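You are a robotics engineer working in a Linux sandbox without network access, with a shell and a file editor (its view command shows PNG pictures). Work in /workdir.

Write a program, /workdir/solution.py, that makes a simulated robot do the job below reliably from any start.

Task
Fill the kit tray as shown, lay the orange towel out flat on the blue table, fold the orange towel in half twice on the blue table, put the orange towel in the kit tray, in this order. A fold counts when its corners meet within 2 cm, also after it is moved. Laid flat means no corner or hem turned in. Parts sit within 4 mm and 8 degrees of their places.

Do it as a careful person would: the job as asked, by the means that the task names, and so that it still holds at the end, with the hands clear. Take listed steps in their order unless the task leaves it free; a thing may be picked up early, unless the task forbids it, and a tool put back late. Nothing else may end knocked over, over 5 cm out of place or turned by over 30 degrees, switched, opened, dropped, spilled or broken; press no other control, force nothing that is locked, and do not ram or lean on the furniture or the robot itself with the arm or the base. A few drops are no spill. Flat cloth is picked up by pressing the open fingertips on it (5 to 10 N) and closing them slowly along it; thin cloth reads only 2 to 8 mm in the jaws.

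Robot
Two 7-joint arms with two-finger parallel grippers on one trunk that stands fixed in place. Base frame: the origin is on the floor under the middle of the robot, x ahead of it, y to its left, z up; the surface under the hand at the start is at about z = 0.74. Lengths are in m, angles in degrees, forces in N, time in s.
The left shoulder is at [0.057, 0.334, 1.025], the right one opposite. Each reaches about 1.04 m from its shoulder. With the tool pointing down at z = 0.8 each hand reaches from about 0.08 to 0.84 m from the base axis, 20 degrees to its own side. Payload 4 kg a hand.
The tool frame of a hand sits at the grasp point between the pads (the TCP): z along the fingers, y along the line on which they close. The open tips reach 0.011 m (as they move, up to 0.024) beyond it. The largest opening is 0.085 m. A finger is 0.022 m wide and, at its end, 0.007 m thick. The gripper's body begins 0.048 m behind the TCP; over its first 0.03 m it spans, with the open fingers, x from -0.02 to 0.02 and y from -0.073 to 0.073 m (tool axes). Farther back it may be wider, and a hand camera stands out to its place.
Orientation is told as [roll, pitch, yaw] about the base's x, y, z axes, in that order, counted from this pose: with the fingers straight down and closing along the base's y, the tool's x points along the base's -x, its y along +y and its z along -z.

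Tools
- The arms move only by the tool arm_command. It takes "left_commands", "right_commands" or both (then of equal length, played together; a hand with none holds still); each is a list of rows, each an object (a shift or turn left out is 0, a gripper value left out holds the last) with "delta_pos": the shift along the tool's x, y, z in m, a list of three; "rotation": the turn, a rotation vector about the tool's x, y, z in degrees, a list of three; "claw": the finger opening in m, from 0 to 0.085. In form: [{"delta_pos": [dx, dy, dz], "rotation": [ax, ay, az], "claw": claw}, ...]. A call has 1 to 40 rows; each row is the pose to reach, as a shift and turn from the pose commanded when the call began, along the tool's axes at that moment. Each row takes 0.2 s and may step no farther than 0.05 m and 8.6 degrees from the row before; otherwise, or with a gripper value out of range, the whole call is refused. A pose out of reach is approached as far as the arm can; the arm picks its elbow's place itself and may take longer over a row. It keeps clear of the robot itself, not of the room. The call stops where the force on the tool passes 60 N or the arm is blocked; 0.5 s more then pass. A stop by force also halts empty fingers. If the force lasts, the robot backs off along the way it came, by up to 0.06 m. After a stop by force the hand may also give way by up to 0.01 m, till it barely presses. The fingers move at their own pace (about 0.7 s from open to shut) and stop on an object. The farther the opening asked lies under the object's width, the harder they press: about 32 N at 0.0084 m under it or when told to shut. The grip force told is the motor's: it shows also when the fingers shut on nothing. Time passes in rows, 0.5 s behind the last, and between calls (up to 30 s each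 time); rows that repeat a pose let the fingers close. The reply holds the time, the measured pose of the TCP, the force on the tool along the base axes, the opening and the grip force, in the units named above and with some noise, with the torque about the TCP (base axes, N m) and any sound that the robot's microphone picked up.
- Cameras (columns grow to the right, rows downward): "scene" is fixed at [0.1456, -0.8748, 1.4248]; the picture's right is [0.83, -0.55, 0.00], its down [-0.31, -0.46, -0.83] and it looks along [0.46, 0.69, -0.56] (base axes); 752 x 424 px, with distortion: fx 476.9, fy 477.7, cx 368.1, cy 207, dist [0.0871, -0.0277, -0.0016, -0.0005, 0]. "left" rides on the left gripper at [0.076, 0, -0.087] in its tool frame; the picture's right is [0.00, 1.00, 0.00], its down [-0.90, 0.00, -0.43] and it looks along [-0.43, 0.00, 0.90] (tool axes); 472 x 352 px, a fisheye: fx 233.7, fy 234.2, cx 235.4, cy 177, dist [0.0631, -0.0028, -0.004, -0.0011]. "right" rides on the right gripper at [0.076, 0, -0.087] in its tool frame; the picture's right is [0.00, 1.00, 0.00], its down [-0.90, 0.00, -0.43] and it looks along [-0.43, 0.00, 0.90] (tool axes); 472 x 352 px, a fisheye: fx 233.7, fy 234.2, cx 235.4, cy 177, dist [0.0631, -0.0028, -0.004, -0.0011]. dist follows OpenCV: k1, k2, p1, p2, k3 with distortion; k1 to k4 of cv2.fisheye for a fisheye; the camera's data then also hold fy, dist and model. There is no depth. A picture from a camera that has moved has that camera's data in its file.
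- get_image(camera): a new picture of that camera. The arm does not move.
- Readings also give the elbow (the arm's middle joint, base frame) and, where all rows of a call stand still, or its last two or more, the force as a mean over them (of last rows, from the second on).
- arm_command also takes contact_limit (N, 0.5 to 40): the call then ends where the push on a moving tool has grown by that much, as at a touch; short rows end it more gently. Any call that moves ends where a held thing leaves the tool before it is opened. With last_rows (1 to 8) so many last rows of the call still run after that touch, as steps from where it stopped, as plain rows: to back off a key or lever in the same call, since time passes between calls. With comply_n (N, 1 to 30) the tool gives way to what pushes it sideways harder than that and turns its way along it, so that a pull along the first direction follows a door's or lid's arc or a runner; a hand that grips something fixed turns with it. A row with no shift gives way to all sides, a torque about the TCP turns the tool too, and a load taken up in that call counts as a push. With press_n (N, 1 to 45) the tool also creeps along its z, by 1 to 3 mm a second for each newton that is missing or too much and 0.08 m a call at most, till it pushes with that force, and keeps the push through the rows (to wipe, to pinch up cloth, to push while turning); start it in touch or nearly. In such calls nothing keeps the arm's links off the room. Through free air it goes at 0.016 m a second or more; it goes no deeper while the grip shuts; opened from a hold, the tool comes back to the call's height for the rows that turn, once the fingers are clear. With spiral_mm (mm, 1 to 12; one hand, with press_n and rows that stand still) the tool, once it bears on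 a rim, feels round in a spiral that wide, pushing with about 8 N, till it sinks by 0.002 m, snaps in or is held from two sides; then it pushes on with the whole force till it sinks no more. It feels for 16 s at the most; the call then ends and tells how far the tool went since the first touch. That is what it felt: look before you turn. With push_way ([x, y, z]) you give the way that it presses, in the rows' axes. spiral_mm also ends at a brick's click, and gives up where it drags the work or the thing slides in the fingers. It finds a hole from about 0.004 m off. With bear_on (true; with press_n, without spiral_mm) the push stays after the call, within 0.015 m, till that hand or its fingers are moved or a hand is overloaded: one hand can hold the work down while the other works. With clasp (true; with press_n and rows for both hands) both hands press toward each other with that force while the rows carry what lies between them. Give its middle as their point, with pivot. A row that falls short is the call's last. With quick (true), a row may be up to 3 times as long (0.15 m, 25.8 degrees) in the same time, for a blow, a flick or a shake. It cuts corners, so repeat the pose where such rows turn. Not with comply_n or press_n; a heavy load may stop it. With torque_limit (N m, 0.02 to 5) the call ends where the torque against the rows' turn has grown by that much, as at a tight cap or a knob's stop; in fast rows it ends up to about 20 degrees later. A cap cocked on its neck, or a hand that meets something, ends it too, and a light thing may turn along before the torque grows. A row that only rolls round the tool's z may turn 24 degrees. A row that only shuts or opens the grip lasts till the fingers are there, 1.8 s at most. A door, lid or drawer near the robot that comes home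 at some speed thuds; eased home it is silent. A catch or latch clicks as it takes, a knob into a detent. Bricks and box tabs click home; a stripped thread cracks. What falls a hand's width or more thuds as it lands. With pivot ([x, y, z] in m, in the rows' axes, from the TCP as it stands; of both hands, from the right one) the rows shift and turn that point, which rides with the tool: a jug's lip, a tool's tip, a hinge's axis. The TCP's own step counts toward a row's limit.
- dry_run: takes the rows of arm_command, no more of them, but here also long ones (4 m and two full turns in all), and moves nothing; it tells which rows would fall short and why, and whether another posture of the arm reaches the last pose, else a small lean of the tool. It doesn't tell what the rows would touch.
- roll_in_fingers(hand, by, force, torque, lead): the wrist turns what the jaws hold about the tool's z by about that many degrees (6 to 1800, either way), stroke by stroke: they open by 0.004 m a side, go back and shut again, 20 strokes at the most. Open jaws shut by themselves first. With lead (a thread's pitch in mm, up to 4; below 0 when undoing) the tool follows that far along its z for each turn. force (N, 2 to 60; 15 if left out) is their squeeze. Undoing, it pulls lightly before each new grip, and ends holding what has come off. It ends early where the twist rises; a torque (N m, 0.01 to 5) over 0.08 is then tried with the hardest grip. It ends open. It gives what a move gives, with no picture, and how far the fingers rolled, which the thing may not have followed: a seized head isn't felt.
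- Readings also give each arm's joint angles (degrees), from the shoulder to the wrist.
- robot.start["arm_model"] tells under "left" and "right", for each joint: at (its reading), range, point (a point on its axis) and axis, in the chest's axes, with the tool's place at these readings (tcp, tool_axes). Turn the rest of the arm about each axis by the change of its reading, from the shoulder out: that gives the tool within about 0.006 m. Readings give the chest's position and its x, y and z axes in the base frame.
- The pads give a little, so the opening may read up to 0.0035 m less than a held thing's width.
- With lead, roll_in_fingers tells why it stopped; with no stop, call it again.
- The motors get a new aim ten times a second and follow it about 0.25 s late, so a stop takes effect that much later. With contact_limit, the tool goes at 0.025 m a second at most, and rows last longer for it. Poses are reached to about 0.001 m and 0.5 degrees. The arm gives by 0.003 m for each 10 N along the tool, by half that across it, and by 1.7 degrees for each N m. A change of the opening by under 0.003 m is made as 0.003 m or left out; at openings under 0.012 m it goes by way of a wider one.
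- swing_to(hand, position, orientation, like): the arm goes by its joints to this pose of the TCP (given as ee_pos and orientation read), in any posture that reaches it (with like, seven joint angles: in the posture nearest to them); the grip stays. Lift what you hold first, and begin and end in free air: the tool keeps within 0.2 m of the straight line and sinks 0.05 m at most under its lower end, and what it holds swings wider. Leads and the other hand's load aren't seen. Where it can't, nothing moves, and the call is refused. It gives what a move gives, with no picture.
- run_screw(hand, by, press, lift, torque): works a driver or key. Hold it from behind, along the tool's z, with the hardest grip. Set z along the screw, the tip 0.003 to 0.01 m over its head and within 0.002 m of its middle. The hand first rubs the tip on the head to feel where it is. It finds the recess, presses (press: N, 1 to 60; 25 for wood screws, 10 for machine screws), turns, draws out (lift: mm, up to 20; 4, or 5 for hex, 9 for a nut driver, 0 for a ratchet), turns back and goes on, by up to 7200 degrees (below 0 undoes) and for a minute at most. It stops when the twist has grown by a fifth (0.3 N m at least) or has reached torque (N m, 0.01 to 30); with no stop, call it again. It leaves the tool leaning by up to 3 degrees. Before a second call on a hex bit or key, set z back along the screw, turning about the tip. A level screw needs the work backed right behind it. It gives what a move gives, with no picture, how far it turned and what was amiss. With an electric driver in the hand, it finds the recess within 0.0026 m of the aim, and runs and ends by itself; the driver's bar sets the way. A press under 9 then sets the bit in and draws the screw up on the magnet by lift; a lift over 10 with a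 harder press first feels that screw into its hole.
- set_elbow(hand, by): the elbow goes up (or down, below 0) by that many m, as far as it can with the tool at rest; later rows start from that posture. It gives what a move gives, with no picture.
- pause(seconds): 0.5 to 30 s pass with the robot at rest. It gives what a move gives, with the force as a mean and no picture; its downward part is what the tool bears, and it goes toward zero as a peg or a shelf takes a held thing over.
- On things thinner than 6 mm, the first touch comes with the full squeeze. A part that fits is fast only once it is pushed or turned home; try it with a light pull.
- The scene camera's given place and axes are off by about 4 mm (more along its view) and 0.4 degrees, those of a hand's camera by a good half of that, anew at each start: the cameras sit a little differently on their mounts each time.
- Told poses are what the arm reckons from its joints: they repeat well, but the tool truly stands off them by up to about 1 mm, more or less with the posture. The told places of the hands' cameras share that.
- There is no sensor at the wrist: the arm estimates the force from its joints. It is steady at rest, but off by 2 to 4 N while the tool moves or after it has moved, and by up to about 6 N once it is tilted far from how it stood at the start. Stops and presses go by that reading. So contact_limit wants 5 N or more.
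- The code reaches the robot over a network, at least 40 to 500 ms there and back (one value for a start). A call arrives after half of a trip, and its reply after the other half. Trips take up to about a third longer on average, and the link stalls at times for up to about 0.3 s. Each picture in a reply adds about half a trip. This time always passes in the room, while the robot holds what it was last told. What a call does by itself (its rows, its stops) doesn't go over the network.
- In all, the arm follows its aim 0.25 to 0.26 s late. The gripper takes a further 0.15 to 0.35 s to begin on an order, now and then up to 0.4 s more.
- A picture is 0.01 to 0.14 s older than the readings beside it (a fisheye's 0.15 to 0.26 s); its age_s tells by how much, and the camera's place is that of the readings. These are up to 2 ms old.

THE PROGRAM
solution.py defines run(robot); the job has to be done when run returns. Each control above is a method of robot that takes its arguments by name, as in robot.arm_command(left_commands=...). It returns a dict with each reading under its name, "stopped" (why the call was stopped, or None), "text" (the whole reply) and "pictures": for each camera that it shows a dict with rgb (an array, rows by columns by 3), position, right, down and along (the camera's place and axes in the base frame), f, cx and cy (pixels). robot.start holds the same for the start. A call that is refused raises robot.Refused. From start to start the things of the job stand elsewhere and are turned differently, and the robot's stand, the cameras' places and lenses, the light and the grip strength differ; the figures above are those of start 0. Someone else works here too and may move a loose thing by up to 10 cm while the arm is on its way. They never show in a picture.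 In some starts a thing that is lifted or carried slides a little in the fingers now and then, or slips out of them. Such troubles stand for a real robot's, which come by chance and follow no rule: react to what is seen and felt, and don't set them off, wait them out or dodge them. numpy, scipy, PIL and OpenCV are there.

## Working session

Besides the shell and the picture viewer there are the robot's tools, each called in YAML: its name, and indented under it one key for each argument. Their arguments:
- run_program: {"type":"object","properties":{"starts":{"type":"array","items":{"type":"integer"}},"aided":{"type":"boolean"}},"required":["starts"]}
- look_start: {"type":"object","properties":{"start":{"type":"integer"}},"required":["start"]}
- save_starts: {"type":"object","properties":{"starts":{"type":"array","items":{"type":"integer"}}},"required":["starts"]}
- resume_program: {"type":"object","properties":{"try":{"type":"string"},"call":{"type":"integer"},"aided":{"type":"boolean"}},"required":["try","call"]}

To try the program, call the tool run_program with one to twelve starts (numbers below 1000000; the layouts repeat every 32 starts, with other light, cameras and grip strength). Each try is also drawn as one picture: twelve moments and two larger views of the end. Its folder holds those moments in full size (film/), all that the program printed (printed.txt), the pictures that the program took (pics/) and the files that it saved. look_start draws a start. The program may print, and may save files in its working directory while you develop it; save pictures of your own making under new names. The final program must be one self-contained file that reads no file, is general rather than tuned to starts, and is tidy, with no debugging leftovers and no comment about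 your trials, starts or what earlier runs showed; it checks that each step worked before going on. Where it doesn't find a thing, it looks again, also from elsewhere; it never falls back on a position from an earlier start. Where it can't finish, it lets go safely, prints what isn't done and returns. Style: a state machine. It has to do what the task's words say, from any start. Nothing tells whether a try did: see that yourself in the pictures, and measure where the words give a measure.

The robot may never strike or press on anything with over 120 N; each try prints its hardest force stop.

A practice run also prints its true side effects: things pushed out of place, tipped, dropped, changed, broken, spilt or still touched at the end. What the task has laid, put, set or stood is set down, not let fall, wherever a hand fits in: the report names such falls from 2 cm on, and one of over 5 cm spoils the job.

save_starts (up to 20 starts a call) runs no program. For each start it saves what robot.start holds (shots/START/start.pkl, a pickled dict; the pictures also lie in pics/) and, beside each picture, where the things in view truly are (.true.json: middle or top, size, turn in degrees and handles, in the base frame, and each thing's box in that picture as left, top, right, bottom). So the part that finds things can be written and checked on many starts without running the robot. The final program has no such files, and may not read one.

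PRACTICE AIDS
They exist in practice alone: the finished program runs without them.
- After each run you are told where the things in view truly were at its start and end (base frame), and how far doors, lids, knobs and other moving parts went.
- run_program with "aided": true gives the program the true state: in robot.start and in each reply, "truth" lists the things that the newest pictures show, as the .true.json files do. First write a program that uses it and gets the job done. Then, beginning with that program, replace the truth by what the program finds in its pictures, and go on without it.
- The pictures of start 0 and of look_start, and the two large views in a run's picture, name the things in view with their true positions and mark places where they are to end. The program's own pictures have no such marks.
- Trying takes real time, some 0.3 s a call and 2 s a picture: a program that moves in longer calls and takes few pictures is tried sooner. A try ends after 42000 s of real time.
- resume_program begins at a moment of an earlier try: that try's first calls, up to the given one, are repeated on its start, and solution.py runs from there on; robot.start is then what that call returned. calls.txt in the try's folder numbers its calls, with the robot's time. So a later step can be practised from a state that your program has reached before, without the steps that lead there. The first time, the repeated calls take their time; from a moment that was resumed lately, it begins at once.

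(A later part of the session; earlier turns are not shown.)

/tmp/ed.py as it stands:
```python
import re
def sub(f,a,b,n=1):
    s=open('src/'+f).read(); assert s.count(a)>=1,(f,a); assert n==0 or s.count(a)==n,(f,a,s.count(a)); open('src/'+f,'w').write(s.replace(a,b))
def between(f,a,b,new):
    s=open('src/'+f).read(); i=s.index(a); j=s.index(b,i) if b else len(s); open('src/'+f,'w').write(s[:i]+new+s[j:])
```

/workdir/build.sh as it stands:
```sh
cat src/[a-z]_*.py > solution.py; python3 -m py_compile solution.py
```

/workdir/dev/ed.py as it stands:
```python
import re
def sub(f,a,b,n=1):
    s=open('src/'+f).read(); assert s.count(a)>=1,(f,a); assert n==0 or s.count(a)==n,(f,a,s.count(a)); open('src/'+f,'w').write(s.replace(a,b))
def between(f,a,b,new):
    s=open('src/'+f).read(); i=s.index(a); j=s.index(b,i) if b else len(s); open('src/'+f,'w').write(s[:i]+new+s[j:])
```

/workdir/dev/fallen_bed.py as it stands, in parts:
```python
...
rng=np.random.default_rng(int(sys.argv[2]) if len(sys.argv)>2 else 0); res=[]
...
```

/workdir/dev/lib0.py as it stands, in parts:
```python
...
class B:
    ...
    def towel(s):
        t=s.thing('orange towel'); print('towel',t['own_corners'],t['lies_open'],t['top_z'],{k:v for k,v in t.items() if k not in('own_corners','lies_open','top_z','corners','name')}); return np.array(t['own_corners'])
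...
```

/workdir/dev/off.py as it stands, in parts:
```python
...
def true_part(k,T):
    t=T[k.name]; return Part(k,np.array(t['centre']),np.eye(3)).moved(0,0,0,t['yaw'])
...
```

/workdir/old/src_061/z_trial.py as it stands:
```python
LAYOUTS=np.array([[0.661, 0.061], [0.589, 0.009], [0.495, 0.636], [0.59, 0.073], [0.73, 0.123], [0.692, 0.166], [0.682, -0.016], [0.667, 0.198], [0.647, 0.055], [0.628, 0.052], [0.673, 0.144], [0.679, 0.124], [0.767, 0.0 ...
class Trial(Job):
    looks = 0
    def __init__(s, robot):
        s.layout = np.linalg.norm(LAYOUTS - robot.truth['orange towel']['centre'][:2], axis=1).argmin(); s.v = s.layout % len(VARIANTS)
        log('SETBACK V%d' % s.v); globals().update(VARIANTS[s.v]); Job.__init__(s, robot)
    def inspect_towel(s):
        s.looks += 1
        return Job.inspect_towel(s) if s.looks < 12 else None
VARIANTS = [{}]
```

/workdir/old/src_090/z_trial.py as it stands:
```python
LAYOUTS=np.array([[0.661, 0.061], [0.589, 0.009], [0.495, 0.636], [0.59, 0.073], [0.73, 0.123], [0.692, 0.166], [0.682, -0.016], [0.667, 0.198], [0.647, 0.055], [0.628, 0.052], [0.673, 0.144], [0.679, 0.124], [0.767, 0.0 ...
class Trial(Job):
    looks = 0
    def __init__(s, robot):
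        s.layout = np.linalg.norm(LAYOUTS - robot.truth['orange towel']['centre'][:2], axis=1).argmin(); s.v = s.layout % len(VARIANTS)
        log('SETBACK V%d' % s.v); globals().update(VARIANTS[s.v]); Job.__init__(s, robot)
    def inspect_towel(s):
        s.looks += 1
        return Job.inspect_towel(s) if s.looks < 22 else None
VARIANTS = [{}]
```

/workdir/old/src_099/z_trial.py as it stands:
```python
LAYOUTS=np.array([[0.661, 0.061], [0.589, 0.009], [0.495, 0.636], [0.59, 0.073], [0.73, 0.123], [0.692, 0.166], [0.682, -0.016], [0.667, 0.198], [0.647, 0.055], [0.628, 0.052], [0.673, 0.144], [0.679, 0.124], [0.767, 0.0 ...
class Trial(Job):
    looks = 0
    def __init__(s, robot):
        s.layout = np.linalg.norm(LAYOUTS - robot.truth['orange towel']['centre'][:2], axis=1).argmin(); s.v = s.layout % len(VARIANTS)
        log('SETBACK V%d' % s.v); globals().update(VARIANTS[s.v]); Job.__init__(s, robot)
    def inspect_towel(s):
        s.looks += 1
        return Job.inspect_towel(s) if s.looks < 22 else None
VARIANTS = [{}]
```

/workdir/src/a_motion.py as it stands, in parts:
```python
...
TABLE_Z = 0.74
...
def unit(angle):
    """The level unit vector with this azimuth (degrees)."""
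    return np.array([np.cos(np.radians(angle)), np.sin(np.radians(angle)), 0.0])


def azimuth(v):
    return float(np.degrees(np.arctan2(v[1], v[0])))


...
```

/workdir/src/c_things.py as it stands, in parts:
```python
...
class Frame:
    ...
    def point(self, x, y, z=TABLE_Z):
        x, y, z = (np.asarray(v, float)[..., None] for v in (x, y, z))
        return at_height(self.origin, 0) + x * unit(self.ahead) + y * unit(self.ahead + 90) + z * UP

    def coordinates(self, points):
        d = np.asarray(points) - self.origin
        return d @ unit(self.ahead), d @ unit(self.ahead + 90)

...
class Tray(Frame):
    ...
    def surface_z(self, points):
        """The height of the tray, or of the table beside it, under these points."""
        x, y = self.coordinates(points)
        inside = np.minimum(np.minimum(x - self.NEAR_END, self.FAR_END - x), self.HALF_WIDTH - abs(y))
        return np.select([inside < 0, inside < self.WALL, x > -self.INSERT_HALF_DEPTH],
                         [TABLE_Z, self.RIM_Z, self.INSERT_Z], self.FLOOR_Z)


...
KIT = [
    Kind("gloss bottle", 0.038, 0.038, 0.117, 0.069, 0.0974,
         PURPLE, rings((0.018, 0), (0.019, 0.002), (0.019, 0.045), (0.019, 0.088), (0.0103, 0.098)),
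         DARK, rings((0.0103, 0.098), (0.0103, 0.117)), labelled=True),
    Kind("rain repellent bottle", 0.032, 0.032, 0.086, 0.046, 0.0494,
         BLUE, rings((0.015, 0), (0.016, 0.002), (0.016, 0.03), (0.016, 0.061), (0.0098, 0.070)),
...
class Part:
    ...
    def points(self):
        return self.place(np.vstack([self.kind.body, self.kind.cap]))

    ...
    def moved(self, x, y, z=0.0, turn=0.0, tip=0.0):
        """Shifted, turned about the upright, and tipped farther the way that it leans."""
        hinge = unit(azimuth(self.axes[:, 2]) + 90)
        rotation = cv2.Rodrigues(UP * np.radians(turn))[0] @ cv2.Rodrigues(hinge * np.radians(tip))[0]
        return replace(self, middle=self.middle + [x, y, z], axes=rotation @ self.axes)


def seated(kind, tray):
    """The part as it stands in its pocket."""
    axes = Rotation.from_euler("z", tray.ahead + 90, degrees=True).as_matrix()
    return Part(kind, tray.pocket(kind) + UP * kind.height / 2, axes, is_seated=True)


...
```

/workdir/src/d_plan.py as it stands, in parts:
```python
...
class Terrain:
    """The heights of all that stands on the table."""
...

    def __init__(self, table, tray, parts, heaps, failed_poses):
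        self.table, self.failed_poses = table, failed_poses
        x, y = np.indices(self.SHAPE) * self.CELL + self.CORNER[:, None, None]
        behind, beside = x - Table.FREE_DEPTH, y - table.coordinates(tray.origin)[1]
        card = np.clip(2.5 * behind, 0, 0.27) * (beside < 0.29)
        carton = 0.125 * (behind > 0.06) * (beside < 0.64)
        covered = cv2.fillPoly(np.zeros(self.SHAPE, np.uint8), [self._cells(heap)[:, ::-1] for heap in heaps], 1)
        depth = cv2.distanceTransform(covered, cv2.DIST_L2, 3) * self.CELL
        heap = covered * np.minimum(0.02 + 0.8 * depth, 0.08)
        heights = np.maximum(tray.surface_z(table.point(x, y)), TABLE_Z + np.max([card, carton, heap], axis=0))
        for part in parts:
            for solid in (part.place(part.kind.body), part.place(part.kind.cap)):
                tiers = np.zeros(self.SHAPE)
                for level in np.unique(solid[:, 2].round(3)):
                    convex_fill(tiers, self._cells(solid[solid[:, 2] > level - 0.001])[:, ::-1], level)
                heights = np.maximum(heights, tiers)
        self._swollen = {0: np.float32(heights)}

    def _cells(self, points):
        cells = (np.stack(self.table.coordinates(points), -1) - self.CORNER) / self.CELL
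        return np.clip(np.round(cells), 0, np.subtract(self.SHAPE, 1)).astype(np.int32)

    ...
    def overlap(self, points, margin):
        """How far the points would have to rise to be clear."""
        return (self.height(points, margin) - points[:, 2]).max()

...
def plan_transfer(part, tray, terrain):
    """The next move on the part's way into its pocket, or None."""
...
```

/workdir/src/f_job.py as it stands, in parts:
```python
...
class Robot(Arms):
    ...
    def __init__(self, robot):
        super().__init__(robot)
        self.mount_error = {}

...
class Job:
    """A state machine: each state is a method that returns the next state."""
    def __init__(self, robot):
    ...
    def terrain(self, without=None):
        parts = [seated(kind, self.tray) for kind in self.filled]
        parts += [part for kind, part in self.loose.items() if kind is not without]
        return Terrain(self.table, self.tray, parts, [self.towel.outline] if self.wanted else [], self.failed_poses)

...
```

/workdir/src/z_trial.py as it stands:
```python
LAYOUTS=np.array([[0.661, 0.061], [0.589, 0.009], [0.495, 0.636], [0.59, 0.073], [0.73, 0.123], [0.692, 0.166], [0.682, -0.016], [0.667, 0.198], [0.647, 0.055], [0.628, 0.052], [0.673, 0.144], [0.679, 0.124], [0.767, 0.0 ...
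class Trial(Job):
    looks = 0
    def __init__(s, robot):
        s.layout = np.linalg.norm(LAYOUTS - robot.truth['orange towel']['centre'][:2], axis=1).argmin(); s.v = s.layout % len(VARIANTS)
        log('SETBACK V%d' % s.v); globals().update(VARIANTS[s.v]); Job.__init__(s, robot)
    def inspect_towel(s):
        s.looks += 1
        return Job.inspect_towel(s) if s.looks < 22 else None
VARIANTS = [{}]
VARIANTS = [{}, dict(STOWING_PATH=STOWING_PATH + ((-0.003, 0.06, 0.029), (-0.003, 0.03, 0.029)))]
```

```bash
cd /workdir && cat src/a_motion.py; ls dev old
```

```text
import copy
import itertools
from dataclasses import dataclass, replace
from functools import cached_property, lru_cache

import cv2
import numpy as np
from scipy import ndimage
from scipy.optimize import least_squares
from scipy.sparse import csr_matrix
from scipy.sparse.csgraph import dijkstra
from scipy.spatial import cKDTree
from scipy.spatial.transform import Rotation

# ---------------------------------------------------------------- geometry

HANDS = ("left", "right")
SIDE = {"left": 1.0, "right": -1.0}
SHOULDER = {hand: np.array([0.057, 0.334 * SIDE[hand], 1.025]) for hand in HANDS}
UPPER_ARM, FOREARM, WRIST_BEHIND_TCP = 0.42, 0.314, 0.31
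WRIST_REACH = 0.718
OPEN = 0.085
TABLE_Z = 0.74
UP = np.array([0.0, 0.0, 1.0])


class Setback(Exception):
    """A step did not work out; the state machine looks again and retries."""


def unit(angle):
    """The level unit vector with this azimuth (degrees)."""
    return np.array([np.cos(np.radians(angle)), np.sin(np.radians(angle)), 0.0])


def azimuth(v):
    return float(np.degrees(np.arctan2(v[1], v[0])))


def wrap(angle, period=360.0):
    return (angle + period / 2) % period - period / 2


def at_height(p, z):
    return np.array([p[0], p[1], z])


def flat_distance(a, b):
    return float(np.hypot(a[0] - b[0], a[1] - b[1]))


def nearer_hand(point):
    return min(HANDS, key=lambda hand: flat_distance(point, SHOULDER[hand]))


def tip_length(width):
    """How far the fingertips stand beyond the TCP at this opening."""
    return np.sqrt(0.0575 ** 2 - (width / 2 - 0.0055) ** 2) - 0.033


def box_points(x, y, z, spacing=0.008):
    """Points that fill a box, given by its ranges."""
    ticks = [np.linspace(a, b, int(abs(b - a) / spacing) + 2) for a, b in (x, y, z)]
    return np.stack(np.meshgrid(*ticks), -1).reshape(-1, 3)


def finger_boxes(width):
    """The pads and links of both fingers in the tool frame."""
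    tip, half = tip_length(width), width / 2
    pieces = [(0.011, half, half + 0.007, tip - 0.040, tip),
              (0.008, half, half + 0.012, tip - 0.040, tip - 0.007),
              (0.014, half, half + 0.016, tip - 0.046, tip - 0.038),
              (0.017, half, half + 0.034, tip - 0.070, tip - 0.046)]
    return [box_points((-x, x), (side * inner, side * outer), (back, front), 0.01)
            for x, inner, outer, back, front in pieces for side in (1, -1)]


@lru_cache
def hand_points(width):
    """The whole hand with its camera and wrist, in the tool frame."""
    return np.vstack(finger_boxes(width) + [
        box_points((-0.020, 0.020), (-0.073, 0.073), (-0.078, -0.048), 0.016),
        box_points((-0.040, 0.040), (-0.045, 0.045), (-0.140, -0.078), 0.02),
        box_points((-0.062, 0.100), (-0.030, 0.030), (-0.140, -0.078), 0.02),
        box_points((-0.045, 0.045), (-0.045, 0.045), (-0.350, -0.140), 0.05)])


@dataclass(frozen=True)
class Pose:
    """A TCP pose. head: azimuth of the camera's side of the hand; tilt: how far the
    fingers point that way; roll: a turn about that level direction."""
    p: np.ndarray
    head: float
    tilt: float = 0.0
    roll: float = 0.0

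    @cached_property
    def axes(self):
        turn = Rotation.from_euler("ZXY", [self.head + 180, -self.roll, self.tilt], degrees=True)
        return turn.as_matrix() * [-1, 1, -1]

    @classmethod
    def of_tips(cls, point, head, tilt=0.0, roll=0.0, width=0.0):
        """The pose that has the middle of the fingertips at the point."""
        pose = cls(np.asarray(point, float), head, tilt, roll)
        return pose.shifted(-pose.axes[:, 2] * tip_length(width))

    @classmethod
    def of_camera(cls, point, head, tilt):
        """The pose that has the hand camera at the point; tilt 25 looks straight down."""
        pose = cls(np.asarray(point, float), head, tilt)
        return pose.shifted(-pose.axes @ [0.076, 0.0, -0.087])

    @classmethod
    def of_turn(cls, point, turn):
        """From the rotation that the robot's orientation readings describe."""
        yaw, roll, tilt = turn.as_euler("ZXY", degrees=True)
        return cls(np.asarray(point, float), wrap(yaw - 180), tilt, -roll)

    def leaning(self, toward, angle):
        """Swung about the shut fingertips, so that they point that much more toward an azimuth."""
        swing = Rotation.from_rotvec(angle * unit(toward - 90), degrees=True)
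        return Pose.of_turn(self.tips() + swing.apply(self.p - self.tips()),
                            swing * Rotation.from_matrix(self.axes * [-1, 1, -1]))

    def tips(self, width=0.0):
        return self.p + self.axes[:, 2] * tip_length(width)

    def shifted(self, by):
        return replace(self, p=self.p + by)

    def raised_to(self, z):
        return replace(self, p=at_height(self.p, max(z, self.p[2])))


def wrist_turn(hand, pose):
    """How far the hand is turned from the middle of its last joint's range."""
    return wrap(pose.head - azimuth(pose.p - SHOULDER[hand]))


def in_reach(hand, pose):
    """Whether the arm gets there with its elbow up and ahead of the shoulder, and its wrist within range."""
    wrist = pose.p - WRIST_BEHIND_TCP * pose.axes[:, 2] - SHOULDER[hand]
    span = np.linalg.norm(wrist)
    if not 0.28 < span < WRIST_REACH or np.linalg.norm(wrist - UP * UPPER_ARM) < FOREARM + 0.03:
        return False
    rise = np.arcsin(wrist[2] / span) - np.arccos((span ** 2 + FOREARM ** 2 - UPPER_ARM ** 2) / (2 * span * FOREARM))
    forearm = np.cos(rise) * unit(azimuth(wrist)) + np.sin(rise) * UP
    return abs(wrist_turn(hand, pose)) < 140 and forearm @ pose.axes[:, 2] > np.cos(np.radians(114))


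def within_reach(hand, pose):
    """The pose, leaning about the fingertips no more than the arm's reach asks.
    A plain tilt is preferred, as it keeps both fingertips level."""
    away = azimuth(pose.p - SHOULDER[hand])
    choices = (pose.leaning(*swing) for lean in sorted(range(-60, 104, 4), key=abs)
               for swing in ((pose.head, np.clip(lean, -32, 32)), (away, lean / 1.5)))
    return next((choice for choice in choices if in_reach(hand, choice)), pose)


def reaching(hand, tips, head):
    """The most upright pose that has the shut fingertips at a point."""
    return within_reach(hand, Pose.of_tips(tips, wrap(head)))


# ---------------------------------------------------------------- arms

class Arms:
    """Moves both arms through poses given in the base frame."""

    def __init__(self, robot):
        self.robot = robot
        self.reading = robot.pause(seconds=0.5)

    def pose(self, hand):
        turn = Rotation.from_euler("xyz", self.reading[hand + "_orientation"], degrees=True)
        return Pose.of_turn(self.reading[hand + "_ee_pos"], turn)

    def width(self, hand):
        return self.reading[hand + "_width"]

    def follow(self, paths, step=0.045, claw=None, **options):
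        """Takes each hand through its list of poses, in step with the other hand.
        Returns why the move was stopped, or None."""
        rows = self._interpolate(paths, step)
        count = len(next(iter(rows.values())))
        for first in range(0, count, 40):
            commands = {hand + "_commands": self._relative(hand, poses[first:first + 40], claw)
                        for hand, poses in rows.items()}
            self.reading = self.robot.arm_command(**commands, **options)
            if self.reading["stopped"]:
                return self.reading["stopped"]
            if any(np.linalg.norm(self.pose(hand).p - poses[:first + 40][-1].p) > 0.02
                   for hand, poses in rows.items()):
                return "out of reach"
        return None

    def move(self, paths, **options):
        """As follow, for moves that have to arrive."""
        stopped = self.follow(paths, **options)
        if stopped:
            raise Setback(f"a move ended early ({stopped})")

    def stay(self, hands, claws, **options):
        """Rows without a shift, one for each finger opening (None keeps it)."""
        rows = [{} if claw is None else {"claw": float(claw)} for claw in claws]
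        rows = [dict(row, delta_pos=[0.0, 0.0, 0.0]) for row in rows]
        self.reading = self.robot.arm_command(**{hand + "_commands": rows for hand in hands}, **options)

    def work_one_finger(self, still, start, end, **options):
        """Changes the opening slowly, and shifts each hand so that the finger toward its azimuth stays put."""
        def shift(hand, wider):
            axes = self.pose(hand).axes
            return (max(wider, 0) * abs(axes[2, 1]) * UP - wider * unit(still[hand])) / 2 @ axes

        claws = np.linspace(start, end, int(abs(end - start) / 0.004) + 1)
        orders = [float(claw) if claw > 0.006 else 0.0 for claw in [*claws[1:], end, end]]
        commands = {hand + "_commands": [{"claw": order, "delta_pos": shift(hand, before - start).tolist()}
                                         for before, order in zip([*claws, end], orders)]
                    for hand in still}
        self.reading = self.robot.arm_command(**commands, **options)

    def is_bent_back(self, hand):
        return self.reading[hand + "_joint angles"][1] < -10

    def is_twisted(self, hand):
        joints = self.reading[hand + "_joint angles"]
        return self.is_bent_back(hand) or abs(joints[2]) > 40 or joints[3] < 0 or abs(joints[4]) > 100

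    def unwind(self, hand, pose):
        """Goes to the pose by the joints, into the plain elbow-up posture."""
        like = [-SIDE[hand] * azimuth(pose.p - SHOULDER[hand]), 15, 0, 95, 0, 50, 0]
        self.reading = self.robot.swing_to(hand=hand, position=pose.p.tolist(), like=like,
                                           orientation=[0.0, pose.tilt, wrap(pose.head + 180)])

    def _interpolate(self, paths, step):
        def numbers(hand, pose):
            head = azimuth(pose.p - SHOULDER[hand]) + wrist_turn(hand, pose)
            return [*pose.p, head, pose.tilt, pose.roll]

        knots = np.array([[numbers(hand, pose) for pose in [self.pose(hand), *path]]
                          for hand, path in paths.items()])
        rows = []
        for a, b in zip(knots.swapaxes(0, 1), knots.swapaxes(0, 1)[1:]):
            shift = np.linalg.norm((b - a)[:, :3], axis=1).max()
            turn = np.linalg.norm((b - a)[:, 3:], axis=1).max()
            n = int(max(shift / step, turn / 7.0)) + 1
            rows += [a + (b - a) * (i + 1) / n for i in range(n)]
        return {hand: [Pose(row[k, :3], *row[k, 3:]) for row in rows] for k, hand in enumerate(paths)}

    def _relative(self, hand, poses, claw):
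        start = self.pose(hand)
        back = start.axes.T
        grip = {} if claw is None else {"claw": float(claw)}
        return [{"delta_pos": (back @ (pose.p - start.p)).tolist(),
                 "rotation": Rotation.from_matrix(back @ pose.axes).as_rotvec(degrees=True).tolist(),
                 **grip} for pose in poses]

dev:
big5.py
brief.sh
cam.py
close.py
crop.py
cv.py
cyc.py
d2.sh
data.py
dg.py
e1.py
e10.py
e2.py
e3.py
e4.py
e5.py
e6.py
e7.py
e8.py
e9.py
ed.py
f1.py
fallen.py
fallen_bed.py
fold.py
hc.py
head144.py
held.sh
hem.py
hem2.py
last.sh
lastpics.py
layouts.py
lib0.py
mid2.py
mont.py
mx.py
off.py
opt.py
p1.py
p2.py
partdata.py
pic.py
pinch_var.py
pk.py
pk4.py
pkdata.py
pkprof.py
reg.py
repinch.py
res.py
rp.sh
sc.py
scoop_var.py
smooth.py
sn.py
snaps.py
spr.py
spread.py
stow2_var.py
stow3_var.py
stow4_var.py
stow5_var.py
stow_var.py
stowvar.py
stroke_var.py
sv.sh
t5.py
t5b.py
trial031.py
trial_base.py
trial_cycles.py
trial_held.py
trial_packet.py
turned_var.py
tv.py
tw.sh
tw2.sh
var.sh
var_head.py
z_trial_cycles.py
z_trial_full.py
z_trial_v01.py

old:
solution_056.py
solution_090.py
solution_099.py
src_034
src_036
src_042
src_050
src_054
src_056
src_057
src_061
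src_085
src_090
src_099
```

```bash
cd /workdir && python3 - <<'E'
exec(open('dev/ed.py').read())
sub('d_plan.py','def __init__(self, table, tray, parts, heaps, failed_poses):','def __init__(self, table, tray, parts, heaps, failed_poses, moving=None):')
sub('d_plan.py','''        heights = np.maximum(tray.surface_z(table.point(x, y)), TABLE_Z''','''        if moving and covered[tuple(self._cells(moving.points).T)].any():  # it presses the cloth flat around it
            heap = np.minimum(heap, np.maximum(np.linalg.norm(table.point(x, y) - moving.middle, axis=-1) - 0.045, 0.008))
        heights = np.maximum(tray.surface_z(table.point(x, y)), TABLE_Z''')
sub('f_job.py','''        return Terrain(self.table, self.tray, parts, [self.towel.outline] if self.wanted else [], self.failed_poses)''','''        heaps = [self.towel.outline] if self.wanted else []
        return Terrain(self.table, self.tray, parts, heaps, self.failed_poses, self.loose.get(without))''')
E
sed -n '/^class Frame/,/^def find_table/p' src/c_things.py; cat dev/spr.py; cat dev/fallen_bed.py
```

```text
class Frame:
    """A level frame: its origin, and the azimuth of its x axis."""
    origin: np.ndarray
    ahead: float

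    def point(self, x, y, z=TABLE_Z):
        x, y, z = (np.asarray(v, float)[..., None] for v in (x, y, z))
        return at_height(self.origin, 0) + x * unit(self.ahead) + y * unit(self.ahead + 90) + z * UP

    def coordinates(self, points):
        d = np.asarray(points) - self.origin
        return d @ unit(self.ahead), d @ unit(self.ahead + 90)

    def nudged(self, x, y, turn):
        return replace(self, origin=self.point(x, y), ahead=self.ahead + turn)


@dataclass(frozen=True)
class Table(Frame):
    """The origin is the point of the near edge that lies closest to the robot."""
    right_end: float
    left_end: float

    FREE_DEPTH = 0.39  # the card and the carton stand behind this

    def carries(self, points, margin=0.0):
        x, y = self.coordinates(points)
        return (x > margin) & (x < 0.55) & (y > self.right_end + margin) & (y < self.left_end - margin)


def find_table(views):
exec(open('dev/off.py').read())
log=lambda *a:None
def closeups(*pats):
    for pat in pats:
        for run,n,l in tagged(pat,'^SPREAD'):
            w=l.split(); v,T=shot(run,n); f=Frame(np.array([float(w[4]),float(w[5]),0]),float(w[6])); L=int(w[2])
            c=np.array([[*f.coordinates(q),q[2]-.74] for q in np.array(T['orange towel']['own_corners'])]); c=c[np.hypot(c[:,0],c[:,1])<.1]; c=c[np.argsort(-c[:,2])]
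            yield dict(name='%s T%d%s'%(run[9:],L,'RL'[int(w[3])-2]*(L==2)),v=v,f=f,L=L,c=c,max=1e3*max(flat_distance(a,b) for a in c for b in c),vis=1e3*np.linalg.norm(c[0,:2]-c[:,:2].min(0)))
# fallen.py count seed: planner-level simulation of parts fallen near their routes
exec(open('dev/off.py').read())
import time
log=lambda *a:None
rng=np.random.default_rng(int(sys.argv[2]) if len(sys.argv)>2 else 0); res=[]
while len(res)<int(sys.argv[1]):
    s=rng.integers(32); th={}
    for c in ('scene','left','right'):
        for t in json.load(open(f'shots/{s}/pics/000_{c}.true.json'))['things']: th[t['name']+('_top' if 'top' in t else '')]=t
    f=th['blue table_top']['yaw']+90; c=np.array(th['blue table_top']['top']); a=c@unit(f+90)
    tb=Table(unit(f)*(c@unit(f)-.364),f,a-.64,a+.64); tr=Tray(np.array(th['kit tray_top']['top'])+.157*unit(f),f)
    if s==2: tr=replace(tr,origin=tr.origin+[-.08,.015,0])
    tw=np.array(th['orange towel']['corners']+th['orange towel']['own_corners']); tw=tw[cv2.convexHull(np.float32(tw[:,:2]),returnPoints=False).ravel()]
    tw=tw.mean(0)+.85*(tw-tw.mean(0))
    i=len(res)%5; k=KIT[i]
    if k.name not in th: continue
    T=Terrain(tb,tr,[seated(q,tr) for q in KIT[:i]]+[true_part(q,th) for q in KIT[i+1:] if q.name in th],[tw],[])
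    while 1:
        at=tr.point(rng.uniform(-.28,-.03),rng.uniform(-.12,.12),.76)
        ax=Rotation.from_euler('ZYZ',[f+rng.integers(4)*90+rng.normal(0,8),90 if rng.random()<.7 else 0 if i<3 or rng.random()<.5 else 180,rng.choice([0,90])],degrees=True).as_matrix()
        p=Part(k,at,ax); z=float(tr.surface_z(p.middle)); p=p.moved(0,0,z-p.points[:,2].min())
        if T.overlap(p.points,.010)>.01 and z<.771 and T.overlap(p.points,0)<.001 and (z>.76 or np.ptp(tr.surface_z(p.points))<.001): break
    o='';t0=time.time(); az=azimuth(p.axes[:,2])-f; lean=p.lean; x,y=tr.coordinates(at); p0=p
    for n in range(20):
        m=plan_transfer(p,tr,T)
        if not m:
            m=plan_nudge(p,tr,T)
            if not m: o+=' FAIL'; break
            d=(m.place.p-m.grasp.pose.p); d/=1+(k.is_round and abs(d@p.axes[:,2])<.004 and p.lean<135)
            while T.overlap(p.points+d,0)>.006: d*=.8
            o+=' N%.0f'%wrap(azimuth(d)-f); p=p.moved(*d); continue
        o+=' %s t%d>%d c%.0f'%(m.grasp.hand[0],m.grasp.pose.tilt,m.place.tilt,m.cost)
        if m.into_pocket: break
        p=m.grasp.carried_to(m.place)
    else: o=' FAIL loop'+o
    res.append(('FAIL' in o,n,time.time()-t0))
    if 'FAIL' in o or 'N' in o: print(s,k.name[:4],'edge %.2f at %.2f %.2f z%.3f az%.0f l%.0f'%(tb.origin[0],x,y,z,az,lean),o[:90],flush=True)
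print('fail, moves, time',np.mean(res,0),np.max(res,0))
```

```bash
cd /workdir && python3 - <<'E'
s=open('dev/fallen_bed.py').read()
a=s.index("    T=Terrain("); b=s.index("    o='';")
s=s[:a]+'''    oth=[seated(q,tr) for q in KIT[:i]]+[true_part(q,th) for q in KIT[i+1:] if q.name in th]
    T0=Terrain(tb,tr,oth,[],[])
    while 1:
        j=rng.integers(len(tw)); u=rng.random(); at=tw[j]*u+tw[j-1]*(1-u); at=at+rng.uniform(-.02,.02)*unit(azimuth(at-tw.mean(0)))
        if tb.coordinates(at)[0]>.3: continue
        ax=Rotation.from_euler('ZYZ',[rng.uniform(0,360),90 if rng.random()<.7 else 0 if i<3 or rng.random()<.5 else 180,rng.choice([0,90])],degrees=True).as_matrix()
        p=Part(k,at,ax); z=.74; p=p.moved(0,0,z-p.points[:,2].min())
        if T0.overlap(p.points,0)<.001: break
'''+s[b:].replace("        m=plan_transfer(p,tr,T)","        T=Terrain(tb,tr,oth,[tw],[],p); m=plan_transfer(p,tr,T)")
open('dev/fallen_tw.py','w').write(s)
E
nproc; for i in 1 2 3 4; do python3 dev/fallen_tw.py 20 $i > /tmp/f$i.txt 2>&1 & done; wait; cat /tmp/f[1-4].txt
```

```text
2
25 scen edge 0.38 at -0.05 0.44 z0.740 az145 l90  FAIL
14 scen edge 0.38 at -0.13 0.57 z0.740 az102 l90  FAIL
fail, moves, time [0.1    1.25   2.7179] [1.     3.     8.2503]
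17 rain edge 0.43 at -0.06 0.57 z0.740 az152 l90  N62 N152 r t-25>65 c8 r t20>19 c2
29 scen edge 0.38 at -0.05 0.44 z0.740 az67 l90  FAIL
22 scen edge 0.38 at -0.11 0.63 z0.740 az36 l90  FAIL
30 scen edge 0.43 at -0.04 0.44 z0.740 az67 l90  FAIL
fail, moves, time [0.15 0.8  2.32] [1.     3.     8.0538]
13 scen edge 0.48 at -0.07 0.47 z0.740 az173 l90  N-97 FAIL
fail, moves, time [0.05   1.1    2.7214] [ 1.     3.    10.702]
1 scen edge 0.38 at -0.12 0.61 z0.740 az-6 l90  FAIL
1 scen edge 0.38 at -0.05 0.47 z0.740 az138 l90  FAIL
fail, moves, time [0.1   0.8   2.538] [1.     2.     8.1609]
```

```bash
cd /workdir && python3 - <<'E'
exec(open('dev/ed.py').read())
sub('d_plan.py','''            heap = np.minimum(heap, np.maximum(np.linalg.norm(table.point(x, y) - moving.middle, axis=-1) - 0.045, 0.008))
''','''            away = np.linalg.norm(table.point(x, y) - moving.middle, axis=-1)
            heap = np.minimum(heap, np.maximum(away - 0.05, 0.005))
''')
E
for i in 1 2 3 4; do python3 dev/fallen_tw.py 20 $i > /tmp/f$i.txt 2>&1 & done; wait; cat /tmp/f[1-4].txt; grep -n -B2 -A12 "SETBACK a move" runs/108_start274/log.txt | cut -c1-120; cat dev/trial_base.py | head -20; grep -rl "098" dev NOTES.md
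```

```text
fail, moves, time [0.     1.45   3.1382] [0.    3.    8.562]
30 scen edge 0.43 at -0.04 0.44 z0.740 az67 l90  N-23 N-23 N-113 r t15>15 c7 l t-35>54 c5 r t10>10 c1
fail, moves, time [0.     1.15   2.8449] [0.     5.     8.4041]
fail, moves, time [0.     1.1    3.0783] [ 0.      3.     10.7786]
fail, moves, time [0.     0.95   2.9188] [0.     2.     8.3692]
309-CARRY 61 [0.011 0.011 0.011 0.011 0.011 0.011 0.011 0.011 0.011 0.011 0.011 0.011 0.011 0.011 0.051 0.051 0.023 0.02
310-   #200 487.8 r [0.4275, -0.0515, 0.8047] [-0.2, 20.0, 153.7] F [-1.9, 0.6, -1.5] w 0.0319 0.1 q [57, 37, 10, 110, 2
311:SETBACK a move ended early (stopped in row 22 (right hand): the held thing left the tool; the commanded pose is now 
312-STATE recover
313-   #201 489.5 r [0.4276, -0.0516, 0.8047] [0.0, 20.0, 153.8] F [-1.8, 0.0, -1.4] w 0.046 0.0 q [57, 37, 10, 110, 27,
314-   #202 490.6 l [0.3664, 0.7759, 1.0407] [-0.2, 15.3, -125.2] F [1.3, 0.8, -1.1] w 0.0847 0.1 q [-31, 24, 37, 84, -1
315-   #203 492.7 r [0.4276, -0.0515, 0.9101] [-0.1, 20.0, 153.8] F [-0.2, 1.7, -0.1] w 0.046 0.1 q [55, 26, 7, 104, 23,
316-   #204 498.4 r [0.3659, -0.7767, 1.0393] [0.1, 15.0, 125.2] F [-0.9, 1.2, -0.9] w 0.0851 0.0 q [-40, 22, 24, 83, -1
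317-STATE survey
318-   #205 502.5 l [0.5849, 0.3079, 1.0795] [0.0, 12.1, 177.1] F [1.8, 1.2, -0.9] w 0.0847 0.0 q [14, 21, 17, 76, -7, 7
319-   #205 502.5 r [0.5957, -0.5255, 1.0797] [0.1, 12.2, 160.4] F [-0.3, -0.2, 0.9] w 0.0851 0.1 q [-14, 27, 11, 66, -6
320-   #206 503.6 l [0.5853, 0.3084, 1.0793] [0.1, 12.1, 177.2] F [1.8, 1.3, -1.1] w 0.0847 0.0 q [13, 21, 17, 76, -8, 7
321-   #206 503.6 r [0.5954, -0.5259, 1.0801] [0.1, 12.3, 160.3] F [-0.5, -0.3, 0.8] w 0.0851 0.1 q [-14, 27, 11, 66, -6
322-   #207 pic left
323-   #208 pic right
class Trial(Job):
    def get_bearings(s):
        r = s.robot.robot; r.get_image(camera='scene'); T = r.truth
        c = T['blue table_top']['top']; t = T['kit tray_top']
        s.table = Table(np.array([c[0] - .364, 0, 0]), 0, c[1] - .6, c[1] + .6); s.tray = Tray(np.array(t['top']) + [.157, 0, 0], 0)
        s.filled = list(KIT)
        c = np.array(T['orange towel']['own_corners']); s.order = np.argsort([(azimuth(p - c.mean(0)) - 90) % 360 for p in c])
        return s.inspect_towel
    def recover(s): return None
    def snap(s, tag, hands=['right']):
        s.robot.stay(hands, [None])
        for h in hands: s.robot.view(h)
        s.robot.robot.get_image(camera='scene')
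        log('SNAP', tag, *[np.int32((p - [0, 0, .74]) * 1e3) for p in s.c], 'tips', *[np.int32((s.robot.pose(h).tips() - [0, 0, .74]) * 1e3) for h in hands], *[s.robot.width(h) for h in hands])
    @property
    def c(s): return np.array(s.robot.robot.truth['orange towel']['own_corners'])[s.order]
dev/p1.py
NOTES.md
```

```bash
cd /workdir && cat > dev/z_trial_parts.py <<'E'
class Trial(Job):
    def __init__(s, robot):
        Job.__init__(s, robot); s.filled = list(KIT[:4])
    def inspect_towel(s): return None
E
cp dev/z_trial_parts.py src/z_trial.py; sh build.sh
```

```text
(no output)
```

resume_program:
  try: "108_start274"
  call: 204
  aided: true

```text
start 274: the program ran to its end; ended at 648 s after 67 calls; force stops 0; side effects: none; picture: runs/109_start274/film.png
truly, at the start (base frame, m): gloss bottle middle [0.488, 0.161, 0.798], turned 3.0 degrees; rain repellent bottle middle [0.457, 0.005, 0.783], turned 8.0 degrees; scent vial middle [0.707, 0.235, 0.773], turned 18.0 degrees; wax pot middle [0.713, 0.159, 0.764], turned 24.0 degrees; applicator block middle [0.434, 0.297, 0.766], turned 177.0 degrees; orange towel middle [0.607, -0.036, 0.76], its own corners [[0.657, 0.05, 0.745], [0.707, -0.083, 0.745], [0.635, -0.171, 0.758], [0.482, 0.088, 0.743]], 36% lying open; blue table top [0.744, -0.21, 0.74], turned -90.0 degrees; kit tray top [0.545, -0.545, 0.744], turned -90.0 degrees
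truly, at the end (base frame, m): gloss bottle middle [0.703, -0.448, 0.806], turned -57.0 degrees; rain repellent bottle middle [0.702, -0.497, 0.791], turned -98.0 degrees; scent vial middle [0.702, -0.537, 0.781], turned -138.0 degrees; wax pot middle [0.703, -0.588, 0.772], turned 39.0 degrees; applicator block middle [0.703, -0.646, 0.774], turned 90.0 degrees; orange towel middle [0.607, -0.036, 0.76], its own corners [[0.657, 0.05, 0.745], [0.707, -0.083, 0.745], [0.639, -0.169, 0.755], [0.473, 0.083, 0.743]], 37% lying open; blue table top [0.744, -0.21, 0.74], turned -90.0 degrees; kit tray top [0.545, -0.545, 0.744], turned -90.0 degrees; kit tray middle [0.58, -0.545, 0.756], turned -90.0 degrees; folded t-shirt middle [0.615, 0.778, 0.769], turned -89.0 degrees; folded t-shirt middle [0.611, 0.768, 0.749], turned -91.0 degrees; leaflet middle [0.925, -0.591, 0.873], turned -73.0 degrees
```

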